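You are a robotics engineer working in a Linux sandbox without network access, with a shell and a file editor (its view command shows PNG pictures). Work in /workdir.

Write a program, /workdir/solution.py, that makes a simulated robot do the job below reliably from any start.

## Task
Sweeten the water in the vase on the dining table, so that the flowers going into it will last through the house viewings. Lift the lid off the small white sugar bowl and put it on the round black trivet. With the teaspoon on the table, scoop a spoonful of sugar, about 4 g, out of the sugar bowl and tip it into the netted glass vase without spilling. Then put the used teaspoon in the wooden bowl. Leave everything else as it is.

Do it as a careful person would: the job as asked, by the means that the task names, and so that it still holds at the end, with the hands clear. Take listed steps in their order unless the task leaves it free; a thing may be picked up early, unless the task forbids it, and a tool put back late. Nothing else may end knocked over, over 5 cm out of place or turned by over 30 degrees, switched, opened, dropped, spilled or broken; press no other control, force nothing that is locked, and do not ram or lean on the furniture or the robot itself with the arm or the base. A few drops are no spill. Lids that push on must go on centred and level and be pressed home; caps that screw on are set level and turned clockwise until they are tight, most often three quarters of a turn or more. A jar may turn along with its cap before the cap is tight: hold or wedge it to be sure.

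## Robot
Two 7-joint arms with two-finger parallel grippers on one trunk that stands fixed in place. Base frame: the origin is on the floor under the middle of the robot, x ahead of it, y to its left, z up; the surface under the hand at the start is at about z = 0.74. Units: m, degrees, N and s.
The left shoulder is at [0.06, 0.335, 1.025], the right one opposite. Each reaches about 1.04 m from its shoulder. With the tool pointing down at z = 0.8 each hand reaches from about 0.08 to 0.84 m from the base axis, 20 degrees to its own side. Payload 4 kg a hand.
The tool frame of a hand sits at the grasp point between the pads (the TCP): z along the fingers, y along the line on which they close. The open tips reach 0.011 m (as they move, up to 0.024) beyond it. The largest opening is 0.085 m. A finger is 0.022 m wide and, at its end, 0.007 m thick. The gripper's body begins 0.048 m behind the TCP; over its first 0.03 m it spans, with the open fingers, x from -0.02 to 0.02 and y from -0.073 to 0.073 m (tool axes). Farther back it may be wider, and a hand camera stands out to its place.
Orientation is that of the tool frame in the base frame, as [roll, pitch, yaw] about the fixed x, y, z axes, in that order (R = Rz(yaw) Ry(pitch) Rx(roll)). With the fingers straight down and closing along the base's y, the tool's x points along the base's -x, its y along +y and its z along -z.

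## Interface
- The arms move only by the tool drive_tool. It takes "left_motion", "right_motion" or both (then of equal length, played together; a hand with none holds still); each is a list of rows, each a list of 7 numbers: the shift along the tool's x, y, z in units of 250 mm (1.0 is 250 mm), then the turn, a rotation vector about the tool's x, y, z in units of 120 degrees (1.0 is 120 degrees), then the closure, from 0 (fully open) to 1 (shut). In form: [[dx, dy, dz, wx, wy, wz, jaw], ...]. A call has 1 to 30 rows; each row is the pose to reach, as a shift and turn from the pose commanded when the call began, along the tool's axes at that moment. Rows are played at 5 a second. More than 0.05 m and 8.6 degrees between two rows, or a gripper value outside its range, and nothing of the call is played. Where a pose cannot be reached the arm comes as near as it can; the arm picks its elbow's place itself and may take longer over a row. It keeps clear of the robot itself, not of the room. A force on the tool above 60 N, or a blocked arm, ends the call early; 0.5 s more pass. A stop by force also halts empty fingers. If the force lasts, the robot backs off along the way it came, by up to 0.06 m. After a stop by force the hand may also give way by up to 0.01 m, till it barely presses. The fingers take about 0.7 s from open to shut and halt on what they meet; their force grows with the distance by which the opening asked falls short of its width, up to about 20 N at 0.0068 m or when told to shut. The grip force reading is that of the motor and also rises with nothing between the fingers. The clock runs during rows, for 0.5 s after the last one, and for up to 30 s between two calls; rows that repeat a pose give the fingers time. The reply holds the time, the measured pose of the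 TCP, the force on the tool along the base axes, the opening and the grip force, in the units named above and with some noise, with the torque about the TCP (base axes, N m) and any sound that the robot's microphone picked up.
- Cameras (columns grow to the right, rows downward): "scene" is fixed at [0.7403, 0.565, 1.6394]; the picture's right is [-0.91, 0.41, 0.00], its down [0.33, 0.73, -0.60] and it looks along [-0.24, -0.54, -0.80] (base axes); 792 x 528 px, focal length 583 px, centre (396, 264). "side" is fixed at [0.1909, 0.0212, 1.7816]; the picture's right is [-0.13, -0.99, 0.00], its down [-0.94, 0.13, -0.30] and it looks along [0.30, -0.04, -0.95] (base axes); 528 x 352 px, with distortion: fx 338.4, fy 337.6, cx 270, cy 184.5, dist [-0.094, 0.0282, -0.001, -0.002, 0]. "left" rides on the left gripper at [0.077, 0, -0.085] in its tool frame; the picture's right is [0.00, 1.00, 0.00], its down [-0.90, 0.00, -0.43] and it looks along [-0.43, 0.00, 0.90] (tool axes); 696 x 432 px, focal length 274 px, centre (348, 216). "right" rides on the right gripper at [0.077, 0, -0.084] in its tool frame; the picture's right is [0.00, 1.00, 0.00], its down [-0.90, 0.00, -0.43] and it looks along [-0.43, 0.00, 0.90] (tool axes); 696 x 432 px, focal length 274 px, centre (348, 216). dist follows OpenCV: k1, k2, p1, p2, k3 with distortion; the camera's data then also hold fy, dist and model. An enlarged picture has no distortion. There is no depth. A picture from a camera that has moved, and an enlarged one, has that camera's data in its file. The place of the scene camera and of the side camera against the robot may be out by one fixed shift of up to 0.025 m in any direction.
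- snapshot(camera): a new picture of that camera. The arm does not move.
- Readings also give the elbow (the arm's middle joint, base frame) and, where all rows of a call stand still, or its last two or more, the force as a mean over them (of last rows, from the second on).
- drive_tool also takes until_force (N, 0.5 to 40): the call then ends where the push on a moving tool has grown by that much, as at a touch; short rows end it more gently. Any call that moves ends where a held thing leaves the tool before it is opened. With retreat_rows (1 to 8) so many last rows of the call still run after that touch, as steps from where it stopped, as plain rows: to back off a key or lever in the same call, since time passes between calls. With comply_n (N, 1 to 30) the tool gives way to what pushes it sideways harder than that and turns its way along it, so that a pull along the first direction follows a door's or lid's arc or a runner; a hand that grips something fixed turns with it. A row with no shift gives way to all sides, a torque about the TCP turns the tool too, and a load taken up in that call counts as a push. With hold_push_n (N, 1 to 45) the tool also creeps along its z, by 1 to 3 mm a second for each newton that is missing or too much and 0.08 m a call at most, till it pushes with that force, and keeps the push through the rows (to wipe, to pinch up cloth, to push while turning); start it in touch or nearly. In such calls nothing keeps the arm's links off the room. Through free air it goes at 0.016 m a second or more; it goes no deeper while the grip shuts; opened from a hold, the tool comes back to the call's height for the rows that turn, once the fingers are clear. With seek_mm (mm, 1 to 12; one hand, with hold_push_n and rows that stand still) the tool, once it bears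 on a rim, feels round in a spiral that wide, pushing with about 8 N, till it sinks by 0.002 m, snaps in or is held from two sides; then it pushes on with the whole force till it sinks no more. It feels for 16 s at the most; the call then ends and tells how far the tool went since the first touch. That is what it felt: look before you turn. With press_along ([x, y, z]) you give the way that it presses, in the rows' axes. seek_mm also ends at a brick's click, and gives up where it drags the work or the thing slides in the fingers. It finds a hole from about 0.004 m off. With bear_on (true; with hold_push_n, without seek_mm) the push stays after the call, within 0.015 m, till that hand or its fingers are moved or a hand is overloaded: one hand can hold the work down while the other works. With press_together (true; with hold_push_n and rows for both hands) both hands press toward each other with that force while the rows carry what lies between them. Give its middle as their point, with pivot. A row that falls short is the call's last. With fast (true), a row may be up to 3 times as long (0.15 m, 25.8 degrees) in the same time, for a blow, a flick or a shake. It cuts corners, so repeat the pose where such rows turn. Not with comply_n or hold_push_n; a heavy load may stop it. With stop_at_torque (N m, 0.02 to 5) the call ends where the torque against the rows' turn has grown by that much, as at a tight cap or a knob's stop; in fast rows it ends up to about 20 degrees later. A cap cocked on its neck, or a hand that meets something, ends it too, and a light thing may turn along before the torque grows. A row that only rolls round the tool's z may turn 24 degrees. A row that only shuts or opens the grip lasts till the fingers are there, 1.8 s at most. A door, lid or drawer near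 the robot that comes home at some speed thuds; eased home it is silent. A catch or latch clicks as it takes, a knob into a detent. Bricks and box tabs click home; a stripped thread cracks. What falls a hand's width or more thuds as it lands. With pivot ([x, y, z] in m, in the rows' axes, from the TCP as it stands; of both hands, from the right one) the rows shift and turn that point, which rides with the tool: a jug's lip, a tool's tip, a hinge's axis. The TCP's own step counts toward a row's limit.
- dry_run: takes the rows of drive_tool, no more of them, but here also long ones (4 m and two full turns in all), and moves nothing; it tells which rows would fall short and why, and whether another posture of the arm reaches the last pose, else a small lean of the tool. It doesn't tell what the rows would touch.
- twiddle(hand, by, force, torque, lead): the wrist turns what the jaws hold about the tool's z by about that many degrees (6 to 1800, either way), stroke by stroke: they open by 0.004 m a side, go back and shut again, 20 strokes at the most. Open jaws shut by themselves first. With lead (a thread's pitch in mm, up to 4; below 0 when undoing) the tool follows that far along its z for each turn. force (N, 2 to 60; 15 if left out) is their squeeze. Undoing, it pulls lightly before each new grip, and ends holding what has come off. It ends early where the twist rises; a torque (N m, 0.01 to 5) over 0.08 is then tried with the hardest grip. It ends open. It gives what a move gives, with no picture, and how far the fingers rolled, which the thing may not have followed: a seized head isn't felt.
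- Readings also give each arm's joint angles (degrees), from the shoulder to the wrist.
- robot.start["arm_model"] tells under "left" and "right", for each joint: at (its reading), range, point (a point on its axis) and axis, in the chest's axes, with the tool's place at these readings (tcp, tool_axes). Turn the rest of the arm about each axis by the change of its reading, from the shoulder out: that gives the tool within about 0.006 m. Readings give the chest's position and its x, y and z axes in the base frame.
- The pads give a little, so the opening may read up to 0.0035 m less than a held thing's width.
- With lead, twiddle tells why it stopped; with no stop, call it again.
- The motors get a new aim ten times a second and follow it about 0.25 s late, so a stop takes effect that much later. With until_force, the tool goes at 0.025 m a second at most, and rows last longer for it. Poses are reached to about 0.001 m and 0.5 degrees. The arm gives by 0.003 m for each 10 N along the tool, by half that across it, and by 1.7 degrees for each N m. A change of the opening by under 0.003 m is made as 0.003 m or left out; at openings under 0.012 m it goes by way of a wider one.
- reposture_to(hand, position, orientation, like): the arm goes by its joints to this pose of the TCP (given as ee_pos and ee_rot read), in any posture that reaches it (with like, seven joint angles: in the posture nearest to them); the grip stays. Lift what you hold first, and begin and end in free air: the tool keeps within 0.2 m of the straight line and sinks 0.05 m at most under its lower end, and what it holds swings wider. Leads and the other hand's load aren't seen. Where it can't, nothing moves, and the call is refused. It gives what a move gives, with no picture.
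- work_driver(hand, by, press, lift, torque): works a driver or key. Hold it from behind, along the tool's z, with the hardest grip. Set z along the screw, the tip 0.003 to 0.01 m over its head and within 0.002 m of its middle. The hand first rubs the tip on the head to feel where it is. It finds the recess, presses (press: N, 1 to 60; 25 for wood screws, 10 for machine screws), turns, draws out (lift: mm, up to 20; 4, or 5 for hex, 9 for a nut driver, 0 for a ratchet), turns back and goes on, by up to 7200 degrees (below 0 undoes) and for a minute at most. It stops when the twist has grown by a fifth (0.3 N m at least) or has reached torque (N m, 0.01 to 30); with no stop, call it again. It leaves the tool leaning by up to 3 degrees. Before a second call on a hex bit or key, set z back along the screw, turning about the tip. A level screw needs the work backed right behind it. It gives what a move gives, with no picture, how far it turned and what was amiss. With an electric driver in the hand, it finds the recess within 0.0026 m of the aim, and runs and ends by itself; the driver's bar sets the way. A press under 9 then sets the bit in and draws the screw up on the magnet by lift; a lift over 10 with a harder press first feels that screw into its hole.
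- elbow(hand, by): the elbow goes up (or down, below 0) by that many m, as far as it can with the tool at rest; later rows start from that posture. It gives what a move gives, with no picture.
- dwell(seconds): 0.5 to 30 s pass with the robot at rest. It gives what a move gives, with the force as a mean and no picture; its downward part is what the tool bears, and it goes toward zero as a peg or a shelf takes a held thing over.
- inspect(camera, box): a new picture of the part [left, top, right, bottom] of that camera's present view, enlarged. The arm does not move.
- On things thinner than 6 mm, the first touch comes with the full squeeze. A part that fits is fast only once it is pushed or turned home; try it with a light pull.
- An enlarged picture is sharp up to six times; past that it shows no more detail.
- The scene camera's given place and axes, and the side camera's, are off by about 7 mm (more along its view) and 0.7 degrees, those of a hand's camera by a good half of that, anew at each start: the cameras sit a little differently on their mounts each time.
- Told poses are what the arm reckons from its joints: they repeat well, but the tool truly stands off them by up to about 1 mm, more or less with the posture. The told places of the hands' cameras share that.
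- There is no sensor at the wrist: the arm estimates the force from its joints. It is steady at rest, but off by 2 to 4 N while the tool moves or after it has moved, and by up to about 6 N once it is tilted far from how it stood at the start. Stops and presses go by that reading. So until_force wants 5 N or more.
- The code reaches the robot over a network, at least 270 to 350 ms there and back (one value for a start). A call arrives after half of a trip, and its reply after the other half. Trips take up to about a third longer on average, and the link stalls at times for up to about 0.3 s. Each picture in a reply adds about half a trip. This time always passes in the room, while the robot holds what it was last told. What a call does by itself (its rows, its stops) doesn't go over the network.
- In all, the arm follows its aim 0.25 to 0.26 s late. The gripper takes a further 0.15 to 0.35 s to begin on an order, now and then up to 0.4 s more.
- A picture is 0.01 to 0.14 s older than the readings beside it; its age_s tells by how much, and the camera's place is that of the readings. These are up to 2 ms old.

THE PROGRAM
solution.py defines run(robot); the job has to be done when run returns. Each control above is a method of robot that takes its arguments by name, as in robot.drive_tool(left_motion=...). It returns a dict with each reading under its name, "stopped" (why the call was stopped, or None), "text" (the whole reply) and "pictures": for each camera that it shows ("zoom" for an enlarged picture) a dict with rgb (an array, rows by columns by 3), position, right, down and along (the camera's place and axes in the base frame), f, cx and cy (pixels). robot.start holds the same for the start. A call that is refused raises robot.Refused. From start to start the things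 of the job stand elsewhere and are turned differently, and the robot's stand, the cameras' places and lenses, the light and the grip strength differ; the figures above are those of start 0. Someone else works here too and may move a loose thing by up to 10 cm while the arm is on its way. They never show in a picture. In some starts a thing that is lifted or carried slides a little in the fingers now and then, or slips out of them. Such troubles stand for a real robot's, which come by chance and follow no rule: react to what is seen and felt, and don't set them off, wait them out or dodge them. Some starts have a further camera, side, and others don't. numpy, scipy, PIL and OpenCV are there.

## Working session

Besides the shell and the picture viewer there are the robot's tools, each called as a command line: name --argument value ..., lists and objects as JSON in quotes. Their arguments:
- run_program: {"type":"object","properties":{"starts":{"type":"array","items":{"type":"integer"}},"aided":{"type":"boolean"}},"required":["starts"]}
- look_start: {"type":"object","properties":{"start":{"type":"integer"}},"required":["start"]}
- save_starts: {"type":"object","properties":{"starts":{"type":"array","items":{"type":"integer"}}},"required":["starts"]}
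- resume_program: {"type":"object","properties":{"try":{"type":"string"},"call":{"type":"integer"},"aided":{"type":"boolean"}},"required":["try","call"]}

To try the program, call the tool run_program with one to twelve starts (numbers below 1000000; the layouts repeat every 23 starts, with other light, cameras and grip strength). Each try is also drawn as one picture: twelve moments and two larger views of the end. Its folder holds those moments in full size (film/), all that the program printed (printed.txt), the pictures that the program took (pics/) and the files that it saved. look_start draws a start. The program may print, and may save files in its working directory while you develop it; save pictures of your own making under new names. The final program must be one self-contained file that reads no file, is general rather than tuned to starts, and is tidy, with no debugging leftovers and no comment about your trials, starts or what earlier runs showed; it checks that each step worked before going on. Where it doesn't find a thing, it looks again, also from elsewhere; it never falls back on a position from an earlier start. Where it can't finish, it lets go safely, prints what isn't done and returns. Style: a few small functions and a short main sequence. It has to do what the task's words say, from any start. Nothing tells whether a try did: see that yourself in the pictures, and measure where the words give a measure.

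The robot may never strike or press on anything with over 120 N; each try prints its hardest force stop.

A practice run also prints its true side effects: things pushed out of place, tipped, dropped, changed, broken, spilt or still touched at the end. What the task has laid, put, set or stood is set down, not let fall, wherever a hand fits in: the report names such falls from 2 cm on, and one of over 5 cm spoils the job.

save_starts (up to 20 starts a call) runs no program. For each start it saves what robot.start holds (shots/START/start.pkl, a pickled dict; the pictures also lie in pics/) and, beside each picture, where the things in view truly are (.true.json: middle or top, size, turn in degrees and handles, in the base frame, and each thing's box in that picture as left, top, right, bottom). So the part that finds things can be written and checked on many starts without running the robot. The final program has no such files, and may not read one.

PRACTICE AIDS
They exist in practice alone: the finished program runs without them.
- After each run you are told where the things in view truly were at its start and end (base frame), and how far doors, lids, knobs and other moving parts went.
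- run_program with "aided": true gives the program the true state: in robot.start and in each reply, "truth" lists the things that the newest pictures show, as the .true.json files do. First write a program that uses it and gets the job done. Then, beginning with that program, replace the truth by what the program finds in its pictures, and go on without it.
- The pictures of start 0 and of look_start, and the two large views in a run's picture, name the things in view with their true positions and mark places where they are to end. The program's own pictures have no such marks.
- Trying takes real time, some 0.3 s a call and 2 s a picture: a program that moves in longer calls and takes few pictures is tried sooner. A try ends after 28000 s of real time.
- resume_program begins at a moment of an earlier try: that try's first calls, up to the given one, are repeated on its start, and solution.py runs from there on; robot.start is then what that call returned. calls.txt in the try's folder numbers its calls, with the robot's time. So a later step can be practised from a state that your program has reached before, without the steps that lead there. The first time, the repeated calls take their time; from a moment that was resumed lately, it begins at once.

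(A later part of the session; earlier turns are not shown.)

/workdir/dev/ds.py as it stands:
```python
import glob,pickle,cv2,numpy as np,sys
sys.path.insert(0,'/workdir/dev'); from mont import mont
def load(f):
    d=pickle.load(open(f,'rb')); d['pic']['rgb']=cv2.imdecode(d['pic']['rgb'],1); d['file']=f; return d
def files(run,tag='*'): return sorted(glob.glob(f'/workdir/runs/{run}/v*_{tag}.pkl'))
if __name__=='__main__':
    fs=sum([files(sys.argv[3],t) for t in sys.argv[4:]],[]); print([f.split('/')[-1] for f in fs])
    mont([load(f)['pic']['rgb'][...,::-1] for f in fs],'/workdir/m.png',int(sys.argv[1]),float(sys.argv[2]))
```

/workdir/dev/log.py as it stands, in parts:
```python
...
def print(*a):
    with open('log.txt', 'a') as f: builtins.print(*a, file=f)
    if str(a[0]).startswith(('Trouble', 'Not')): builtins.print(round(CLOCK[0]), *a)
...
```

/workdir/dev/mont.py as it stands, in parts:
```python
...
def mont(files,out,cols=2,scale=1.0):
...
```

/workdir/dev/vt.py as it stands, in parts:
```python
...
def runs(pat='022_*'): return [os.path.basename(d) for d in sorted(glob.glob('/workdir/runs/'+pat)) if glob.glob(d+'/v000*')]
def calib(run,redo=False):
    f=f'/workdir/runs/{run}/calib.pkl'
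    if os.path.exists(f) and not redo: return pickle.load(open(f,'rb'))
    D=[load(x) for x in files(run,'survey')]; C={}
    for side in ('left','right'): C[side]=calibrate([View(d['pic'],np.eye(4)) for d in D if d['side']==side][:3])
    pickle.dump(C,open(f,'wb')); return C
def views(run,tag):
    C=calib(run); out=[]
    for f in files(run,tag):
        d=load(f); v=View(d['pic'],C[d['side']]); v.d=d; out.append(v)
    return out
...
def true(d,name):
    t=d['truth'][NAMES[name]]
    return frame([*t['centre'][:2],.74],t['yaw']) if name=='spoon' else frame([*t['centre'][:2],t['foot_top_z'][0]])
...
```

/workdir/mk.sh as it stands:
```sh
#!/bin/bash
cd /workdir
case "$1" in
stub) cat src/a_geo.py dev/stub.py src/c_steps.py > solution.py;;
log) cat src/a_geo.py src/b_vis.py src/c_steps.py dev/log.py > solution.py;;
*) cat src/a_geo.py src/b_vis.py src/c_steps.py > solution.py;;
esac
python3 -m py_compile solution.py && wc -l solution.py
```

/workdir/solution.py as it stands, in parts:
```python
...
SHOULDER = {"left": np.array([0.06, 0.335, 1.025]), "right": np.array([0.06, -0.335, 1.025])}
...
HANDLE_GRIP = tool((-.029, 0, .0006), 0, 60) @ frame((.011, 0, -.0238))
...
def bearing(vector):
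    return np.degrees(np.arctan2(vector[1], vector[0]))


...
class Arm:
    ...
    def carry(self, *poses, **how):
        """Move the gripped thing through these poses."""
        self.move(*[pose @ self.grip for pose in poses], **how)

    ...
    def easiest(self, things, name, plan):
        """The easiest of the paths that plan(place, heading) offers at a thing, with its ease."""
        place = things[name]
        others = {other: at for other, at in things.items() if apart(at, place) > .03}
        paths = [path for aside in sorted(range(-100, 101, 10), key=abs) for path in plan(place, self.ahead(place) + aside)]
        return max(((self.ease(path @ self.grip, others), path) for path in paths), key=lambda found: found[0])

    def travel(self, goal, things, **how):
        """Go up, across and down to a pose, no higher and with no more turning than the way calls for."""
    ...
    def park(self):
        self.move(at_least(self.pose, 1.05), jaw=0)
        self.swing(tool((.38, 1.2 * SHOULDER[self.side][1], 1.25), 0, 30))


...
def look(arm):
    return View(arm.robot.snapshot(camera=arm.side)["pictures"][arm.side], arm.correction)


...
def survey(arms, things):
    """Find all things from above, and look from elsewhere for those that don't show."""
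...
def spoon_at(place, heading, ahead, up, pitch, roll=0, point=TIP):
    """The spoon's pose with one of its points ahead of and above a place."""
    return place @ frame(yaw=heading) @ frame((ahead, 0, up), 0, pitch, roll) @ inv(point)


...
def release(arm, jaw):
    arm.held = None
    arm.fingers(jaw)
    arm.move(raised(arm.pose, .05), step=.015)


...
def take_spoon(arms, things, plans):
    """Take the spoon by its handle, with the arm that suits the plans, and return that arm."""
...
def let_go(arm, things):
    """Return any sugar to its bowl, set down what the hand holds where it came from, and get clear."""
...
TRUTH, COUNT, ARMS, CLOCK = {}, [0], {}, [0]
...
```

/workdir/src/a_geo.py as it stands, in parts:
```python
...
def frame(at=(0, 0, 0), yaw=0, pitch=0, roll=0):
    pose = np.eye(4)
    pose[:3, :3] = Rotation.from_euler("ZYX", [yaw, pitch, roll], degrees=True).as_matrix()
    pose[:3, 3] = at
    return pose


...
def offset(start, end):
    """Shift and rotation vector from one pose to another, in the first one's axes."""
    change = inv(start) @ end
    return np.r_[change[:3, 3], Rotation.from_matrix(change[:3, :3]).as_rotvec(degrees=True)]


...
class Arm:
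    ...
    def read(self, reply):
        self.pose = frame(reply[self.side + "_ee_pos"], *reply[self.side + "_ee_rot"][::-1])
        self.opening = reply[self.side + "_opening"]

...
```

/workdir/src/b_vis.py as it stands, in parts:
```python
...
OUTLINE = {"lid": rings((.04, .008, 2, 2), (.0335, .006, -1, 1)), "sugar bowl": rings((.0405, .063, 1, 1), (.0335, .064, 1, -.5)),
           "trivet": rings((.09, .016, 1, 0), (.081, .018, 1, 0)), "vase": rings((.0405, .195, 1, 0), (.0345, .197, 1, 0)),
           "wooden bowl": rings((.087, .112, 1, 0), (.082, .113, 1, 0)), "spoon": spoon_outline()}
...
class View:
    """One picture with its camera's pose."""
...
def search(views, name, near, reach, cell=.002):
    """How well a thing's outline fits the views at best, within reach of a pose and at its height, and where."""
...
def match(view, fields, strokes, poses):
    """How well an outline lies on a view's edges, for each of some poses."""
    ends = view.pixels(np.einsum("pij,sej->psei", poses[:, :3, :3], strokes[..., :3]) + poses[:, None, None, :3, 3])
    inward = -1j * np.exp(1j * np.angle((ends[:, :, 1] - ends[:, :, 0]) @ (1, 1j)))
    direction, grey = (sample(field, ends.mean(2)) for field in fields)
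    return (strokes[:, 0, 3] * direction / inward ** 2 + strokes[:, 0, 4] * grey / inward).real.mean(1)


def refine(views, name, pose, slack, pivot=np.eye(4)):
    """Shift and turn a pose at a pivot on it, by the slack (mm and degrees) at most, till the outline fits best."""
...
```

run_program --starts '[5,7,8,10,11,12,13,14,16,17,18,22]' --aided true

```text
start 5: the program ran to its end; ended at 302 s after 113 calls; force stops 0; side effects: none; picture: runs/024_start5/film.png
truly, at the start (base frame, m): sugar bowl lid middle [0.68, -0.1, 0.816], turned -90.0 degrees; trivet middle [0.67, 0.17, 0.749], turned -90.0 degrees; teaspoon middle [0.456, -0.466, 0.747], turned 60.0 degrees; sugar bowl middle [0.68, -0.1, 0.772], turned -90.0 degrees; netted glass vase middle [0.923, -0.112, 0.839], turned 59.0 degrees; wooden bowl middle [0.444, -0.213, 0.798], turned 136.0 degrees; checked place mat middle [0.411, -0.016, 0.741], its own corners [[0.263, 0.211, 0.742], [0.264, -0.231, 0.742], [0.556, -0.238, 0.742], [0.555, 0.204, 0.742]], 100% lying open; salt shaker middle [0.5, 0.35, 0.784], turned -90.0 degrees
truly, at the end (base frame, m): sugar bowl lid middle [0.67, 0.167, 0.776], turned -67.0 degrees; trivet middle [0.67, 0.17, 0.749], turned -90.0 degrees; teaspoon middle [0.432, -0.203, 0.791], turned -52.0 degrees; sugar bowl middle [0.68, -0.1, 0.772], turned -90.0 degrees; netted glass vase middle [0.923, -0.112, 0.839], turned 59.0 degrees; wooden bowl middle [0.444, -0.213, 0.798], turned 136.0 degrees
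133 Trouble: the spoon slipped out

start 7: the program ran to its end; ended at 352 s after 128 calls; force stops 0; side effects: none; picture: runs/024_start7/film.png
truly, at the start (base frame, m): sugar bowl lid middle [0.63, -0.05, 0.816], turned -90.0 degrees; trivet middle [0.62, 0.22, 0.749], turned -90.0 degrees; teaspoon middle [0.555, -0.433, 0.747], turned -156.0 degrees; sugar bowl middle [0.63, -0.05, 0.772], turned -90.0 degrees; netted glass vase middle [0.86, -0.076, 0.839], turned -118.0 degrees; wooden bowl middle [0.33, 0.084, 0.798], turned -178.0 degrees; checked place mat middle [0.361, 0.034, 0.741], its own corners [[0.213, 0.261, 0.742], [0.214, -0.181, 0.742], [0.506, -0.188, 0.742], [0.505, 0.254, 0.742]], 100% lying open; salt shaker middle [0.45, 0.4, 0.784], turned -90.0 degrees
truly, at the end (base frame, m): sugar bowl lid middle [0.619, 0.22, 0.776], turned -67.0 degrees; trivet middle [0.62, 0.22, 0.749], turned -90.0 degrees; teaspoon middle [0.331, 0.068, 0.79], turned 98.0 degrees; sugar bowl middle [0.63, -0.05, 0.772], turned -90.0 degrees; netted glass vase middle [0.86, -0.076, 0.839], turned -118.0 degrees; wooden bowl middle [0.33, 0.084, 0.798], turned -178.0 degrees
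176 Trouble: the spoon slipped out

start 8: the program ran to its end; ended at 235 s after 91 calls; force stops 0; side effects: none; picture: runs/024_start8/film.png
truly, at the start (base frame, m): sugar bowl lid middle [0.63, 0.0, 0.816], turned -90.0 degrees; trivet middle [0.62, 0.27, 0.749], turned -90.0 degrees; teaspoon middle [0.67, -0.201, 0.747], turned -101.0 degrees; sugar bowl middle [0.63, 0.0, 0.772], turned -90.0 degrees; netted glass vase middle [0.859, -0.049, 0.839], turned -13.0 degrees; wooden bowl middle [0.311, -0.117, 0.799], turned 6.0 degrees; checked place mat middle [0.361, 0.084, 0.741], its own corners [[0.212, 0.311, 0.742], [0.214, -0.131, 0.742], [0.506, -0.138, 0.742], [0.505, 0.304, 0.742]], 100% lying open
truly, at the end (base frame, m): sugar bowl lid middle [0.62, 0.269, 0.776], turned -66.0 degrees; trivet middle [0.62, 0.27, 0.749], turned -90.0 degrees; teaspoon middle [0.323, -0.127, 0.791], turned 135.0 degrees; sugar bowl middle [0.63, 0.0, 0.772], turned -90.0 degrees; netted glass vase middle [0.859, -0.049, 0.839], turned -13.0 degrees; wooden bowl middle [0.311, -0.117, 0.798], turned 6.0 degrees

start 10: the program ran to its end; ended at 404 s after 147 calls; force stops 0; side effects: none; picture: runs/024_start10/film.png
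truly, at the start (base frame, m): sugar bowl lid middle [0.68, -0.1, 0.816], turned -90.0 degrees; trivet middle [0.67, 0.17, 0.749], turned -90.0 degrees; teaspoon middle [0.682, -0.443, 0.747], turned 11.0 degrees; sugar bowl middle [0.68, -0.1, 0.772], turned -90.0 degrees; netted glass vase middle [0.951, -0.132, 0.839], turned -44.0 degrees; wooden bowl middle [0.419, -0.175, 0.798], turned 177.0 degrees; checked place mat middle [0.411, -0.016, 0.741], its own corners [[0.263, 0.211, 0.742], [0.264, -0.231, 0.742], [0.556, -0.238, 0.742], [0.555, 0.204, 0.742]], 100% lying open; salt shaker middle [0.5, 0.35, 0.784], turned -90.0 degrees
truly, at the end (base frame, m): sugar bowl lid middle [0.669, 0.171, 0.776], turned -65.0 degrees; trivet middle [0.67, 0.17, 0.749], turned -90.0 degrees; teaspoon middle [0.402, -0.158, 0.797], turned -45.0 degrees; sugar bowl middle [0.68, -0.1, 0.772], turned -90.0 degrees; netted glass vase middle [0.951, -0.132, 0.839], turned -44.0 degrees; wooden bowl middle [0.419, -0.174, 0.798], turned 177.0 degrees
135 Trouble: the spoon slipped out
234 Trouble: the spoon slipped out

start 11: the program ran to its end; ended at 306 s after 115 calls; force stops 0; side effects: none; picture: runs/024_start11/film.png
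truly, at the start (base frame, m): sugar bowl lid middle [0.63, -0.25, 0.816], turned -90.0 degrees; trivet middle [0.62, 0.02, 0.749], turned -90.0 degrees; teaspoon middle [0.624, -0.418, 0.747], turned -11.0 degrees; sugar bowl middle [0.63, -0.25, 0.772], turned -90.0 degrees; netted glass vase middle [1.031, -0.27, 0.839], turned 44.0 degrees; wooden bowl middle [0.341, -0.113, 0.798], turned -71.0 degrees; salt shaker middle [0.45, 0.2, 0.784], turned -90.0 degrees
truly, at the end (base frame, m): sugar bowl lid middle [0.619, 0.023, 0.776], turned -66.0 degrees; trivet middle [0.62, 0.02, 0.749], turned -90.0 degrees; teaspoon middle [0.325, -0.1, 0.795], turned -41.0 degrees; sugar bowl middle [0.63, -0.25, 0.772], turned -90.0 degrees; netted glass vase middle [1.031, -0.27, 0.839], turned 44.0 degrees; wooden bowl middle [0.341, -0.113, 0.798], turned -71.0 degrees
116 Trouble: the spoon is not in sight

start 12: the program ran to its end; ended at 234 s after 89 calls; force stops 0; side effects: none; picture: runs/024_start12/film.png
truly, at the start (base frame, m): sugar bowl lid middle [0.63, 0.0, 0.816], turned -90.0 degrees; trivet middle [0.62, 0.27, 0.749], turned -90.0 degrees; teaspoon middle [0.566, -0.329, 0.747], turned -51.0 degrees; sugar bowl middle [0.63, 0.0, 0.772], turned -90.0 degrees; netted glass vase middle [0.897, -0.005, 0.839], turned -48.0 degrees; wooden bowl middle [0.398, -0.082, 0.798], turned -159.0 degrees; checked place mat middle [0.361, 0.084, 0.741], its own corners [[0.213, 0.311, 0.742], [0.214, -0.131, 0.742], [0.506, -0.138, 0.742], [0.505, 0.304, 0.742]], 100% lying open; salt shaker middle [0.45, 0.45, 0.784], turned -90.0 degrees
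truly, at the end (base frame, m): sugar bowl lid middle [0.62, 0.269, 0.776], turned -66.0 degrees; trivet middle [0.62, 0.27, 0.749], turned -90.0 degrees; teaspoon middle [0.377, -0.074, 0.796], turned -24.0 degrees; sugar bowl middle [0.63, 0.0, 0.772], turned -90.0 degrees; netted glass vase middle [0.897, -0.005, 0.839], turned -48.0 degrees; wooden bowl middle [0.398, -0.083, 0.798], turned -159.0 degrees

start 13: the program ran to its end; ended at 236 s after 89 calls; force stops 0; side effects: none; picture: runs/024_start13/film.png
truly, at the start (base frame, m): sugar bowl lid middle [0.63, -0.25, 0.816], turned -90.0 degrees; trivet middle [0.62, 0.02, 0.749], turned -90.0 degrees; teaspoon middle [0.413, -0.523, 0.747], turned 16.0 degrees; sugar bowl middle [0.63, -0.25, 0.772], turned -90.0 degrees; netted glass vase middle [1.033, -0.294, 0.839], turned 113.0 degrees; wooden bowl middle [0.345, -0.282, 0.798], turned 97.0 degrees; salt shaker middle [0.45, 0.2, 0.784], turned -90.0 degrees; checked place mat middle [0.361, -0.166, 0.741], its own corners [[0.212, 0.061, 0.742], [0.214, -0.381, 0.742], [0.506, -0.388, 0.742], [0.505, 0.054, 0.742]], 100% lying open
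truly, at the end (base frame, m): sugar bowl lid middle [0.621, 0.019, 0.776], turned -66.0 degrees; trivet middle [0.62, 0.02, 0.749], turned -90.0 degrees; teaspoon middle [0.341, -0.267, 0.789], turned -85.0 degrees; sugar bowl middle [0.63, -0.25, 0.772], turned -90.0 degrees; netted glass vase middle [1.033, -0.294, 0.839], turned 112.0 degrees; wooden bowl middle [0.345, -0.282, 0.798], turned 97.0 degrees

start 14: the program ran to its end; ended at 334 s after 126 calls; force stops 0; side effects: none; picture: runs/024_start14/film.png
truly, at the start (base frame, m): sugar bowl lid middle [0.63, -0.05, 0.816], turned -90.0 degrees; trivet middle [0.62, 0.22, 0.749], turned -90.0 degrees; teaspoon middle [0.435, -0.373, 0.747], turned -35.0 degrees; sugar bowl middle [0.63, -0.05, 0.772], turned -90.0 degrees; netted glass vase middle [0.954, -0.045, 0.839], turned 0.0 degrees; wooden bowl middle [0.288, -0.01, 0.798], turned -112.0 degrees; checked place mat middle [0.361, 0.034, 0.741], its own corners [[0.213, 0.261, 0.742], [0.214, -0.181, 0.742], [0.506, -0.188, 0.742], [0.505, 0.254, 0.742]], 100% lying open; salt shaker middle [0.45, 0.4, 0.784], turned -90.0 degrees
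truly, at the end (base frame, m): sugar bowl lid middle [0.62, 0.22, 0.776], turned -67.0 degrees; trivet middle [0.62, 0.22, 0.749], turned -90.0 degrees; teaspoon middle [0.294, -0.026, 0.79], turned 122.0 degrees; sugar bowl middle [0.63, -0.05, 0.772], turned -90.0 degrees; netted glass vase middle [0.954, -0.045, 0.839], turned 0.0 degrees; wooden bowl middle [0.288, -0.01, 0.798], turned -112.0 degrees
164 Trouble: the spoon slipped out

start 16: the program ran to its end; ended at 225 s after 89 calls; force stops 0; side effects: none; picture: runs/024_start16/film.png
truly, at the start (base frame, m): sugar bowl lid middle [0.63, 0.05, 0.816], turned -90.0 degrees; trivet middle [0.62, 0.32, 0.749], turned -90.0 degrees; teaspoon middle [0.513, -0.334, 0.747], turned -18.0 degrees; sugar bowl middle [0.63, 0.05, 0.772], turned -90.0 degrees; netted glass vase middle [0.984, 0.024, 0.839], turned 21.0 degrees; wooden bowl middle [0.303, 0.019, 0.798], turned -163.0 degrees; checked place mat middle [0.361, 0.134, 0.741], its own corners [[0.213, 0.361, 0.742], [0.214, -0.081, 0.742], [0.506, -0.088, 0.742], [0.505, 0.354, 0.742]], 100% lying open
truly, at the end (base frame, m): sugar bowl lid middle [0.621, 0.319, 0.776], turned -64.0 degrees; trivet middle [0.62, 0.32, 0.749], turned -90.0 degrees; teaspoon middle [0.311, 0.005, 0.789], turned 118.0 degrees; sugar bowl middle [0.63, 0.05, 0.772], turned -90.0 degrees; netted glass vase middle [0.984, 0.024, 0.839], turned 21.0 degrees; wooden bowl middle [0.303, 0.019, 0.798], turned -163.0 degrees

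start 17: the program ran to its end; ended at 350 s after 125 calls; force stops 0; side effects: none; picture: runs/024_start17/film.png
truly, at the start (base frame, m): sugar bowl lid middle [0.63, 0.0, 0.816], turned -90.0 degrees; trivet middle [0.62, 0.27, 0.749], turned -90.0 degrees; teaspoon middle [0.696, -0.372, 0.747], turned 123.0 degrees; sugar bowl middle [0.63, 0.0, 0.772], turned -90.0 degrees; netted glass vase middle [0.931, -0.039, 0.839], turned 10.0 degrees; wooden bowl middle [0.44, -0.009, 0.798], turned 155.0 degrees; checked place mat middle [0.361, 0.084, 0.741], its own corners [[0.213, 0.311, 0.742], [0.214, -0.131, 0.742], [0.506, -0.138, 0.742], [0.505, 0.304, 0.742]], 100% lying open
truly, at the end (base frame, m): sugar bowl lid middle [0.621, 0.271, 0.776], turned -17.0 degrees; trivet middle [0.62, 0.27, 0.749], turned -90.0 degrees; teaspoon middle [0.425, -0.009, 0.79], turned 1.0 degrees; sugar bowl middle [0.63, 0.0, 0.772], turned -90.0 degrees; netted glass vase middle [0.931, -0.039, 0.839], turned 10.0 degrees; wooden bowl middle [0.44, -0.009, 0.798], turned 155.0 degrees
169 Trouble: the spoon slipped out

start 18: the program ran to its end; ended at 227 s after 91 calls; force stops 0; side effects: none; picture: runs/024_start18/film.png
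truly, at the start (base frame, m): sugar bowl lid middle [0.63, -0.05, 0.816], turned -90.0 degrees; trivet middle [0.62, 0.22, 0.749], turned -90.0 degrees; teaspoon middle [0.61, -0.235, 0.747], turned -40.0 degrees; sugar bowl middle [0.63, -0.05, 0.772], turned -90.0 degrees; netted glass vase middle [0.983, -0.054, 0.839], turned -102.0 degrees; wooden bowl middle [0.292, -0.083, 0.798], turned -5.0 degrees; salt shaker middle [0.45, 0.4, 0.784], turned -90.0 degrees; checked place mat middle [0.361, 0.034, 0.741], its own corners [[0.213, 0.261, 0.742], [0.214, -0.181, 0.742], [0.506, -0.188, 0.742], [0.505, 0.254, 0.742]], 100% lying open
truly, at the end (base frame, m): sugar bowl lid middle [0.619, 0.219, 0.776], turned -67.0 degrees; trivet middle [0.62, 0.22, 0.749], turned -90.0 degrees; teaspoon middle [0.306, -0.097, 0.794], turned 137.0 degrees; sugar bowl middle [0.63, -0.05, 0.772], turned -90.0 degrees; netted glass vase middle [0.983, -0.054, 0.839], turned -102.0 degrees; wooden bowl middle [0.292, -0.083, 0.798], turned -5.0 degrees

start 22: the program ran to its end; ended at 333 s after 126 calls; force stops 0; side effects: none; picture: runs/024_start22/film.png
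truly, at the start (base frame, m): sugar bowl lid middle [0.63, -0.05, 0.816], turned -90.0 degrees; trivet middle [0.62, 0.22, 0.749], turned -90.0 degrees; teaspoon middle [0.442, -0.285, 0.747], turned 56.0 degrees; sugar bowl middle [0.63, -0.05, 0.772], turned -90.0 degrees; netted glass vase middle [0.832, -0.073, 0.839], turned -29.0 degrees; wooden bowl middle [0.347, 0.016, 0.798], turned -143.0 degrees; checked place mat middle [0.361, 0.034, 0.741], its own corners [[0.213, 0.261, 0.742], [0.214, -0.181, 0.742], [0.506, -0.188, 0.742], [0.505, 0.254, 0.742]], 100% lying open; salt shaker middle [0.45, 0.4, 0.784], turned -90.0 degrees
truly, at the end (base frame, m): sugar bowl lid middle [0.62, 0.22, 0.776], turned -68.0 degrees; trivet middle [0.62, 0.22, 0.749], turned -90.0 degrees; teaspoon middle [0.355, 0.002, 0.789], turned 112.0 degrees; sugar bowl middle [0.63, -0.05, 0.772], turned -90.0 degrees; netted glass vase middle [0.832, -0.073, 0.839], turned -29.0 degrees; wooden bowl middle [0.347, 0.016, 0.798], turned -143.0 degrees
160 Trouble: the spoon slipped out
```

```bash
cd /workdir; cat > dev/st.py <<'E'
import glob,re,sys,numpy as np,collections
D=collections.defaultdict(list)
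for f in sorted(sum([glob.glob(f'/workdir/runs/{p}/log.txt') for p in sys.argv[1:]],[])):
    last=''
    for l in open(f):
        if m:=re.match(r'  seek (.*) z([\d.]+) ([\d.]+) .* err (\w+)',l):
            D['seek '+m[1]+(' wrong' if m[4]!='False' and int(m[4])>12 else '')].append(float(m[3]))
        elif m:=re.match(r' *\d+ (?:left|right) (.*) ([\d.]+)/([\d.]+) .* ease (\S+) err \[(.*)\]',l):
            e=np.array(m[5].split(),float); D['see '+m[1]].append(float(m[2])); D['err '+m[1]].append(np.hypot(*e[:2])); D['ease'].append(float(m[4])); last=m[1]
        elif m:=re.match(r' *\d+   held ([\d.]+) slid (\S+) dip (\S+) fill (\S+) open (\S+)(?: \[(.*)\] (\S+))?',l):
            full=float(m[4])>.75; D['held fit'+' full'*full].append(float(m[1])); D['fill'+' full'*full].append(float(m[4])); D['slid@'+last].append(float(m[2])); D['dip@'+last].append(float(m[3]))
            if m[6]: D['held err'].append(np.linalg.norm(np.array(m[6].split(),float)))
        elif m:=re.match(r'  laid fit (\S+)',l): D['laid'].append(float(m[1]))
for k in sorted(D): v=np.sort(D[k]); print(k.ljust(20),len(v),*(f'{x:.2f}' for x in (v[0],v[min(1,len(v)-1)],np.median(v),v[max(-len(v),-2)],v[-1])))
E
python3 dev/st.py '02[34]_*'; for s in 5 7 10 14 17 22; do echo == $s; grep -B3 -A9 "Trouble" runs/024_start$s/log.txt | grep -E "spoon|stopped|held" | cut -c1-110; done; grep -B3 -A14 Trouble runs/024_start11/log.txt | grep -E "spoon"
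```

```text
dip@spoon            15 -0.40 -0.10 0.50 0.90 1.30
dip@sugar bowl       24 -0.80 -0.70 0.50 5.10 5.90
dip@vase             24 -1.30 -1.00 3.40 7.70 9.80
dip@wooden bowl      12 -0.30 -0.30 4.70 9.70 11.10
ease                 102 0.60 0.60 1.00 1.00 1.00
err lid              24 0.20 0.36 1.21 2.19 2.73
err spoon            30 0.32 0.50 1.37 2.88 4.19
err sugar bowl       12 0.98 1.20 2.29 2.91 3.38
err trivet           12 0.50 0.58 1.12 2.28 3.00
err vase             12 0.60 1.27 2.30 3.98 5.57
err wooden bowl      12 0.32 1.06 2.01 3.42 6.04
fill                 51 0.18 0.19 0.32 0.44 0.48
fill full            24 1.00 1.00 1.00 1.00 1.00
held err             75 0.42 0.51 1.51 3.92 5.41
held fit             51 0.74 0.75 1.00 1.27 1.28
held fit full        24 0.67 0.69 0.84 0.94 0.95
laid                 12 0.84 0.85 0.96 1.04 1.05
see lid              24 1.47 1.51 1.62 1.70 1.70
see spoon            30 0.86 0.88 1.40 1.51 1.56
see sugar bowl       12 0.73 0.84 0.85 0.87 0.89
see trivet           12 0.32 0.35 0.38 0.40 0.40
see vase             12 0.51 0.53 0.57 0.69 0.72
see wooden bowl      12 0.38 0.43 0.46 0.51 0.56
seek lid             28 1.70 1.71 1.92 2.19 2.21
seek lid wrong       8 1.09 1.18 1.23 1.35 1.47
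seek spoon           20 1.24 1.26 1.52 1.80 1.88
seek trivet          20 0.73 0.75 0.80 0.81 0.82
seek vase            20 0.75 0.77 0.97 1.20 1.22
seek wooden bowl     20 0.75 0.76 0.82 0.92 0.92
slid@spoon           15 -1.30 -1.20 -0.30 1.10 1.50
slid@sugar bowl      24 -1.70 -1.60 0.60 3.80 3.90
slid@vase            24 -0.80 -0.40 4.15 8.90 9.20
slid@wooden bowl     12 -1.00 -0.50 6.90 11.10 12.30
== 5
 119 right spoon 1.56/1.63 [0.455, -0.466] hd 60 ease 0.6 err [-0.5  0.4 -0.3]
   stopped: stopped in row 4 (right hand): the held thing left the tool; the commanded pose is now the measure
Trouble: the spoon slipped out
  seek spoon z0.740 1.60 [0.454, -0.468] 60 err 2
 216 right spoon 1.50/1.51 [0.451, -0.469] hd 60 ease 0.6 err [-1.2  0.6  0.4]
 230   held 1.09 slid -0.9 dip 1.3 fill 0.30 open 8.1 [ 0.4  0.3 -0.1] 1.9
== 7
 154 right spoon 1.29/1.51 [0.556, -0.437] hd -61 ease 1 err [ 2.4 -0.7  0.2]
 168   held 1.13 slid 1.5 dip -0.1 fill 0.25 open 7.7 [ 0.7 -0.5  0.1] -2.8
   stopped: stopped in row 6 (right hand): the held thing left the tool; the commanded pose is now the measure
Trouble: the spoon slipped out
  seek spoon z0.740 1.58 [0.532, -0.378] -66 err 1
 258 right spoon 1.47/1.51 [0.532, -0.377] hd -66 ease 1 err [-0.1 -0.6 -1.2]
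 273   held 1.13 slid -1.2 dip 0.7 fill 0.21 open 7.9 [0.5 0.2 0.4] 0.4
== 10
 120 right spoon 1.46/1.54 [0.684, -0.444] hd 6 ease 0.7 err [ 2.1 -1.   0.5]
   stopped: stopped in row 4 (right hand): the held thing left the tool; the commanded pose is now the measure
Trouble: the spoon slipped out
  seek spoon z0.740 1.35 [0.676, -0.444] 6 err 2
 220 right spoon 1.41/1.59 [0.679, -0.444] hd 6 ease 0.7 err [ 1.3 -0.6  0.5]
   stopped: stopped in row 3 (right hand): the held thing left the tool; the commanded pose is now the measure
Trouble: the spoon slipped out
  seek spoon z0.740 1.32 [0.67, -0.44] 12 err 1
 316 right spoon 1.36/1.54 [0.672, -0.442] hd 12 ease 0.8 err [ 0.8 -0.7  1.1]
 331   held 1.10 slid 0.1 dip 0.3 fill 0.43 open 8.1 [ 0.5 -1.2  0. ] 0.7
== 14
 145 right spoon 1.50/1.58 [0.435, -0.375] hd 64 ease 1 err [-1.1 -0.7  0.4]
 159   held 1.15 slid 0.0 dip 0.0 fill 0.33 open 8.0 [-1.  -0.2 -0.3] -0.9
   stopped: stopped in row 3 (right hand): the held thing left the tool; the commanded pose is now the measure
Trouble: the spoon slipped out
  seek spoon z0.740 1.52 [0.43, -0.394] 66 err 1
 245 right spoon 1.35/1.50 [0.429, -0.395] hd 66 ease 1 err [-2.  -0.3 -1.8]
 260   held 0.99 slid -1.2 dip 0.8 fill 0.28 open 8.0 [-1.2 -0.5  0.7] -2.8
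== 17
 154 right spoon 1.08/1.39 [0.694, -0.372] hd -33 ease 1 err [-2.1  0.7 -0.5]
   stopped: stopped in row 4 (right hand): the held thing left the tool; the commanded pose is now the measure
Trouble: the spoon slipped out
  seek spoon z0.740 1.24 [0.688, -0.366] -36 err 5
 257 right spoon 0.88/1.24 [0.692, -0.366] hd -36 ease 1 err [-1.7  0.7  0.9]
 272   held 1.00 slid -1.3 dip 0.6 fill 0.19 open 8.0 [-0.1  0.6  0.3] -1.8
== 22
 141 right spoon 1.48/1.62 [0.441, -0.284] hd 78 ease 1 err [0.5 1.4 0.5]
 156   held 0.96 slid 0.5 dip 0.3 fill 0.39 open 7.9 [ 0.6  1.5 -0.1] 1.2
   stopped: stopped in row 3 (right hand): the held thing left the tool; the commanded pose is now the measure
Trouble: the spoon slipped out
  seek spoon z0.740 1.38 [0.44, -0.302] 78 err 0
 245 right spoon 1.29/1.63 [0.438, -0.301] hd 78 ease 1 err [0.8 2.2 0.5]
 260   held 1.04 slid -0.5 dip -0.4 fill 0.36 open 7.9 [ 0.7  2.7 -0.4] -0.3
  unseen spoon 0.55
Trouble: the spoon is not in sight
  seek spoon z0.740 1.63 [0.62, -0.506] -12 err 3
 194 right spoon 1.42/1.64 [0.621, -0.507] hd -12 ease 1 err [-2.1  0.1 -1.5]
 217 right spoon 1.49/1.53 [0.621, -0.506] hd 23 ease 1 err [-1.4  0.8 -0.6]
```

```bash
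cd /workdir && cat > dev/t_flip.py <<'E'

def overturning(place, heading):
    keys = [(.07, .06, 0), (.03, .04, 45), (-.02, .03, 90), (-.07, .02, 125), (-.07, .004, 125)]
    yield [spoon_at(place, heading, *key) for key in keys]

def turn_over(arm, things):
    ease, path = arm.easiest(things, "spoon", overturning)
    print("Trouble? ease", ease, bearing(path[0][:3, 0]))
    arm.travel(path[0] @ arm.grip, things)
    arm.carry(*path[1:], step=.015)
    arm.camera = look(arm)
    release(arm, .6)
    arm.park()

def _run(robot):
    arms, things = [Arm(robot, side) for side in SHOULDER], {}
    for arm in arms: let_go(arm, things)
    for k in range(3):
        survey(arms, things)
        print("Trouble?", TRUTH["teaspoon"])
        if k == 2: break
        for _ in range(3):
            try:
                take_spoon(arms, things, {}); break
            except Trouble as t:
                print("Trouble", t)
                if "askew" in str(t): break
                for arm in arms: let_go(arm, things)
                survey(arms, things)
        arm = next(a for a in arms if a.held); arm.grip = HANDLE_GRIP
        turn_over(arm, things)
E
./mk.sh log && cat dev/t_flip.py >> solution.py
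```

```text
693 solution.py
```

run_program --starts '[21,12]' --aided true

```text
start 21: the program ran to its end; ended at 282 s after 104 calls; force stops 0; side effects: none; picture: runs/025_start21/film.png
truly, at the start (base frame, m): sugar bowl lid middle [0.68, 0.0, 0.816], turned -90.0 degrees; trivet middle [0.67, 0.27, 0.749], turned -90.0 degrees; teaspoon middle [0.706, -0.281, 0.747], turned 86.0 degrees; sugar bowl middle [0.68, 0.0, 0.772], turned -90.0 degrees; netted glass vase middle [0.896, -0.058, 0.839], turned 2.0 degrees; wooden bowl middle [0.43, -0.053, 0.798], turned -140.0 degrees; checked place mat middle [0.411, 0.084, 0.741], its own corners [[0.262, 0.311, 0.742], [0.264, -0.131, 0.742], [0.556, -0.138, 0.742], [0.555, 0.304, 0.742]], 100% lying open; salt shaker middle [0.5, 0.45, 0.784], turned -90.0 degrees
truly, at the end (base frame, m): sugar bowl lid middle [0.68, 0.0, 0.816], turned -90.0 degrees; trivet middle [0.67, 0.27, 0.749], turned -90.0 degrees; teaspoon middle [0.703, -0.261, 0.747], turned -83.0 degrees; sugar bowl middle [0.68, 0.0, 0.772], turned -90.0 degrees; netted glass vase middle [0.896, -0.058, 0.839], turned 2.0 degrees; wooden bowl middle [0.43, -0.053, 0.798], turned -140.0 degrees
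63 Trouble? {'name': 'teaspoon', 'centre': [0.706, -0.281, 0.747], 'size': [0.14, 0.029, 0.014], 'yaw': 86.0, 'tilt': 0, 'foot_top_z': [0.74, 0.754], 'handles': [[0.705, -0.3, 0.747]]}
96 Trouble? ease -0.0802152113717792 91.42236062162317
158 Trouble? {'name': 'teaspoon', 'centre': [0.704, -0.263, 0.748], 'size': [0.14, 0.029, 0.014], 'yaw': -87.0, 'tilt': 176, 'foot_top_z': [0.737, 0.759], 'handles': [[0.703, -0.244, 0.749]]}
220 Trouble? ease 0.3473626641430087 96.22539761793604
282 Trouble? {'name': 'teaspoon', 'centre': [0.703, -0.261, 0.747], 'size': [0.14, 0.029, 0.014], 'yaw': -83.0, 'tilt': 18, 'foot_top_z': [0.736, 0.759], 'handles': [[0.7, -0.241, 0.747]]}

start 12: the program crashed; ended at 230 s after 83 calls; force stops 0; side effects: tea spoon is still touched; picture: runs/025_start12/film.png
truly, at the start (base frame, m): sugar bowl lid middle [0.63, 0.0, 0.816], turned -90.0 degrees; trivet middle [0.62, 0.27, 0.749], turned -90.0 degrees; teaspoon middle [0.566, -0.329, 0.747], turned -51.0 degrees; sugar bowl middle [0.63, 0.0, 0.772], turned -90.0 degrees; netted glass vase middle [0.897, -0.005, 0.839], turned -48.0 degrees; wooden bowl middle [0.398, -0.082, 0.798], turned -159.0 degrees; checked place mat middle [0.361, 0.084, 0.741], its own corners [[0.213, 0.311, 0.742], [0.214, -0.131, 0.742], [0.506, -0.138, 0.742], [0.505, 0.304, 0.742]], 100% lying open; salt shaker middle [0.45, 0.45, 0.784], turned -90.0 degrees
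truly, at the end (base frame, m): sugar bowl lid middle [0.63, 0.0, 0.816], turned -90.0 degrees; trivet middle [0.62, 0.27, 0.749], turned -90.0 degrees; teaspoon middle [0.564, -0.303, 0.822], turned 89.0 degrees; sugar bowl middle [0.63, 0.0, 0.772], turned -90.0 degrees; netted glass vase middle [0.897, -0.005, 0.839], turned -48.0 degrees; wooden bowl middle [0.398, -0.082, 0.798], turned -159.0 degrees; checked place mat middle [0.976, -0.285, 0.741], its own corners [[0.749, -0.434, 0.742], [1.191, -0.432, 0.742], [1.198, -0.14, 0.742], [0.756, -0.142, 0.743]], 100% lying open
64 Trouble? {'name': 'teaspoon', 'centre': [0.566, -0.329, 0.747], 'size': [0.14, 0.029, 0.014], 'yaw': -51.0, 'tilt': 0, 'foot_top_z': [0.74, 0.754], 'handles': [[0.554, -0.314, 0.747]]}
124 Trouble? ease 0.8564020081782197 83.03004962181551
184 Trouble? {'name': 'teaspoon', 'centre': [0.562, -0.336, 0.748], 'size': [0.14, 0.029, 0.014], 'yaw': -93.0, 'tilt': 176, 'foot_top_z': [0.737, 0.759], 'handles': [[0.563, -0.317, 0.749]]}
221 Trouble? ease 0.8619452976904998 -90.94904932984832
Traceback (most recent call last):
  File "solution.py", line 693, in run
    _run(_Spy(robot)); print("end", CLOCK[0])
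    ~~~~^^^^^^^^^^^^^
  File "solution.py", line 724, in _run
    turn_over(arm, things)
    ~~~~~~~~~^^^^^^^^^^^^^
  File "solution.py", line 703, in turn_over
    arm.carry(*path[1:], step=.015)
    ~~~~~~~~~^^^^^^^^^^^^^^^^^^^^^^
  File "solution.py", line 147, in carry
    self.move(*[pose @ self.grip for pose in poses], **how)
    ~~~~~~~~~^^^^^^^^^^^^^^^^^^^^^^^^^^^^^^^^^^^^^^^^^^^^^^
  File "solution.py", line 143, in move
    raise Trouble(reply["stopped"] or "the arm fell short of its aim")
<run_path>.Trouble: the arm fell short of its aim
```

```bash
cd /workdir && for s in 21 12; do grep -E "spoon [0-9z]|held" runs/025_start$s/log.txt; done; tail -3 runs/025_start12/calls.txt | cut -c1-400; python3 - <<'E'
import sys; sys.path.insert(0,'dev'); from ds import *
fs=files('025_start21','spoon')[-2:]+files('025_start21','held')[-1:]+files('025_start21','grip')[-1:]+files('025_start21','turn_over')+files('025_start12','spoon')[-1:]+files('025_start12','grip')[-1:]
mont([load(f)['pic']['rgb'][...,::-1] for f in fs]+[cv2.resize(cv2.imread(sorted(glob.glob('runs/025_start12/film/*'))[-3]),(696,432))],'m.png',3,.75); print(fs, sorted(glob.glob('runs/025_start12/film/*')))
E
```

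```text
  seek spoon z0.740 1.82 [0.706, -0.28] 84 err 1
  82 right spoon 1.26/1.59 [0.707, -0.28] hd 84 ease 1 err [ 0.8 -0.6  0.6]
  96   held 1.12 slid -0.1 dip -0.0 fill 0.32 open 8.0 [ 1.3 -0.1 -0.8] -0.1
  seek spoon z0.740 1.46 [0.704, -0.262] -90 err 1
 180 right spoon 0.61/0.93 [0.704, -0.254] hd -90 ease 1 err [-9.   0.7  0. ]
 206 right spoon 0.89/0.95 [0.704, -0.254] hd 35 ease 1 err [-9.6  0.5 -1. ]
 220   held 1.01 slid -12.3 dip 7.4 fill 0.29 open 8.8 [ 2.3  0.2 -3. ] -168.4
  seek spoon z0.740 1.96 [0.702, -0.262] -84 err 1
  seek spoon z0.740 1.61 [0.566, -0.332] -54 err 3
  86 right spoon 1.24/1.61 [0.566, -0.33] hd -54 ease 1 err [ 1.2 -0.4 -0.6]
 109 right spoon 1.34/1.55 [0.566, -0.331] hd 50 ease 1 err [-0.8 -0.7 -0.4]
 124   held 1.15 slid -0.4 dip 0.4 fill 0.32 open 8.0 [ 0.2 -0.  -0.6] 0.5
  seek spoon z0.740 1.27 [0.562, -0.336] -96 err 0
 207 right spoon 0.91/1.04 [0.563, -0.332] hd -96 ease 1 err [-3.9  1.   1.7]
 221   held 1.00 slid -7.1 dip 6.1 fill 0.12 open 8.4 [ 3.   1.2 -2.9] -169.8
81 221.7 s inspect
82 225.4 s drive_tool
83 229.4 s drive_tool
['/workdir/runs/025_start21/v016_spoon.pkl', '/workdir/runs/025_start21/v017_spoon.pkl', '/workdir/runs/025_start21/v018_held.pkl', '/workdir/runs/025_start21/v019_grip.pkl', '/workdir/runs/025_start21/v009_turn_over.pkl', '/workdir/runs/025_start21/v020_turn_over.pkl', '/workdir/runs/025_start12/v017_spoon.pkl', '/workdir/runs/025_start12/v019_grip.pkl'] ['runs/025_start12/film/00_0s.png', 'runs/025_start12/film/01_22s.png', 'runs/025_start12/film/02_36s.png', 'runs/025_start12/film/03_56s.png', 'runs/025_start12/film/04_85s.png', 'runs/025_start12/film/05_97s.png', 'runs/025_start12/film/06_112s.png', 'runs/025_start12/film/07_129s.png', 'runs/025_start12/film/08_151s.png', 'runs/025_start12/film/09_178s.png',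 'runs/025_start12/film/10_218s.png', 'runs/025_start12/film/11_230s.png']
```

View /workdir/m.png

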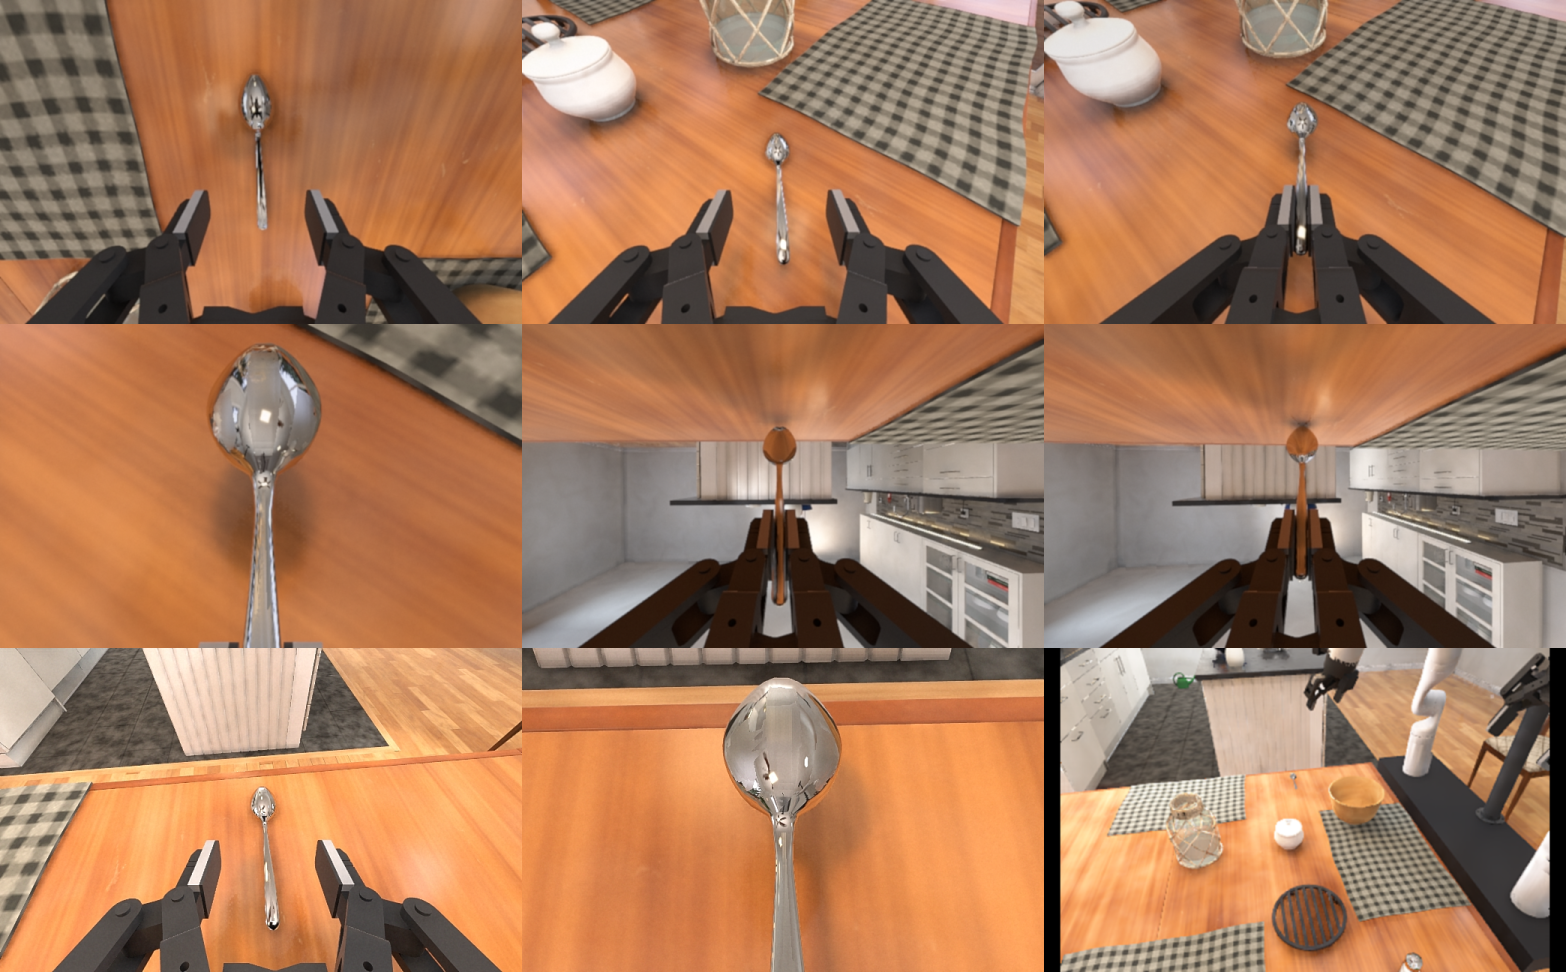

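```bash
cd /workdir && python3 - <<'E'
s=open('/workdir/dev/vt.py').read()
s=s.replace("    C=calib(run); out=[]\n","    C=None if os.path.exists(f'/workdir/runs/{run}/log.txt') else calib(run); out=[]\n")
s=s.replace("v=View(d['pic'],C[d['side']])","v=View(d['pic'],C[d['side']] if C else corr(run)[d['side']])")
s+='''
import functools
@functools.cache
def corr(run):
    C={}
    for f in files(run):
        d=pickle.load(open(f,'rb')); C[d['side']]=d['corr']
    return C
'''
open('/workdir/dev/vt.py','w').write(s)
E
cat > /tmp/u.py <<'E'
exec(open('/workdir/dev/vt.py').read())
U=OUTLINE['spoon'].copy(); U[...,2]=.0155-U[...,2]-.07*U[...,0]; OUTLINE['up']=U
G=frame((-.025,0,.005),0,-11)
for r in runs('025_*')+runs('024_start1[0178]')+runs('022_start20'):
    for v in views(r,'spoon'):
        T=true(v.d,'spoon'); f0,P=search([v],'spoon',frame(T[:3,3]),.04)
        a,A=refine([v],'spoon',P,(14,4,0,0,0,5)); b,B=refine([v],'up',P,(14,4,0,0,0,5))
        print(r,'hover lean',round(np.degrees(np.arccos(-v.d['pose'][2,2]))),'tilt',v.d['truth']['teaspoon']['tilt'],f'{f0:.2f} | {a:.2f} {b:.2f}',offset(T,A)[:2]*1000,offset(T,B)[:2]*1000)
    if r<'023': continue
    for v,g in zip(views(r,'held'),views(r,'grip')):
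        if v.d['truth']['teaspoon']['centre'][2]>.8: continue
        S=v.d['pose']@inv(HANDLE_GRIP)
        a,A=refine([v,g],'spoon',S,(24,2,1,2,25,.7),G); b,B=refine([v,g],'up',S,(24,2,4,2,10,.7),G)
        print(r,'   held tilt',v.d['truth']['teaspoon']['tilt'],f'{a:.2f} {b:.2f}',offset(S,A)*np.repeat([1000,1],3),offset(S,B)*np.repeat([1000,1],3))
E
python3 /tmp/u.py
```

```text
025_start12 hover lean 0 tilt 0 1.13 | 1.62 1.15 [ 1.12 -0.43] [ 1.31 -0.25]
025_start12 hover lean 60 tilt 3 1.32 | 1.58 1.40 [-1.25 -0.66] [ 5.29 -0.8 ]
025_start12 hover lean 60 tilt 176 0.91 | 1.05 1.40 [1.21 0.84] [3.56 0.52]
025_start12    held tilt 0 1.15 1.00 [ 0.32 -0.08 -0.1   0.06  0.42  0.15] [ 7.14 -0.37  1.52  0.54 -1.48  0.35]
025_start12    held tilt 176 1.00 1.15 [ 6.48  1.09 -2.36  0.04  6.11 -0.45] [ 9.28  0.44 -1.85  0.44  0.42  0.43]
025_start21 hover lean 60 tilt 0 1.27 | 1.59 1.45 [ 0.82 -0.6 ] [ 7.72 -0.66]
025_start21 hover lean 0 tilt 176 0.61 | 0.98 1.08 [-10.01   0.76] [3.68 0.75]
025_start21 hover lean 60 tilt 176 0.87 | 0.94 1.26 [-2.92  0.75] [0.21 0.47]
025_start21    held tilt 1 1.12 1.02 [ 0.04 -0.09  0.27  0.71 -0.   -0.1 ] [ 6.97 -0.14  1.55 -0.34 -2.31 -0.01]
025_start21    held tilt 176 1.01 1.03 [11.47  0.07 -2.47 -0.63  7.36 -0.46] [16.75 -0.07 -2.76 -1.06  4.89 -0.35]
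024_start10 hover lean 60 tilt 0 1.48 | 1.59 1.47 [ 1.15 -0.98] [ 9.72 -0.87]
024_start10 hover lean 60 tilt 0 1.41 | 1.59 1.45 [ 1.14 -0.56] [10.08 -0.67]
024_start10 hover lean 60 tilt 13 1.48 | 1.55 1.49 [ 0.74 -0.65] [ 7.03 -0.55]
024_start10    held tilt 1 1.10 0.97 [-0.21 -0.57  0.12 -1.83  0.34 -1.06] [ 9.26 -0.36  0.2  -1.19 -1.44 -0.9 ]
024_start11 hover lean 0 tilt 18 0.54 | 1.20 0.59 [-1.87 -0.09] [-0.96 -0.48]
024_start11 hover lean 0 tilt 18 1.45 | 1.65 1.29 [-2.13  0.06] [-2.98  0.13]
024_start11 hover lean 60 tilt 18 1.47 | 1.53 1.41 [-1.5   0.84] [4.38 0.55]
024_start11    held tilt 1 1.23 1.07 [ 0.27  1.56 -0.26 -0.03  0.41  0.32] [ 7.51  1.57  0.56  0.88 -2.37  0.55]
024_start17 hover lean 0 tilt 0 1.19 | 1.63 1.19 [0.27 0.13] [-1.96  0.01]
024_start17 hover lean 60 tilt 5 1.05 | 1.39 1.21 [-2.17  0.71] [-0.96  0.98]
024_start17 hover lean 60 tilt 13 0.87 | 1.25 1.16 [-1.65  0.66] [4.27 0.61]
024_start17    held tilt 3 1.00 0.93 [ 1.22 -1.69  0.12 -0.83  0.6  -0.32] [ 7.85 -1.6   1.87 -0.2  -1.87 -0.56]
024_start18 hover lean 0 tilt 4 0.87 | 0.94 0.77 [ 2.7  -3.21] [-0.   -4.61]
024_start18 hover lean 0 tilt 5 1.38 | 1.66 1.20 [0.4  0.35] [0.06 0.27]
024_start18 hover lean 60 tilt 0 1.47 | 1.64 1.47 [-0.56 -0.43] [ 7.42 -0.41]
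024_start18    held tilt 3 1.19 1.04 [ 0.24 -0.92 -0.4   0.14  0.66  0.73] [ 7.96 -0.91 -0.04  0.4  -2.28  0.27]
022_start20 hover lean 60 tilt 0 1.45 | 1.60 1.46 [ 0.13 -0.56] [ 8.91 -0.68]
022_start20 hover lean 60 tilt 18 1.44 | 1.53 1.42 [-0.89 -0.58] [ 5.2  -0.87]
```

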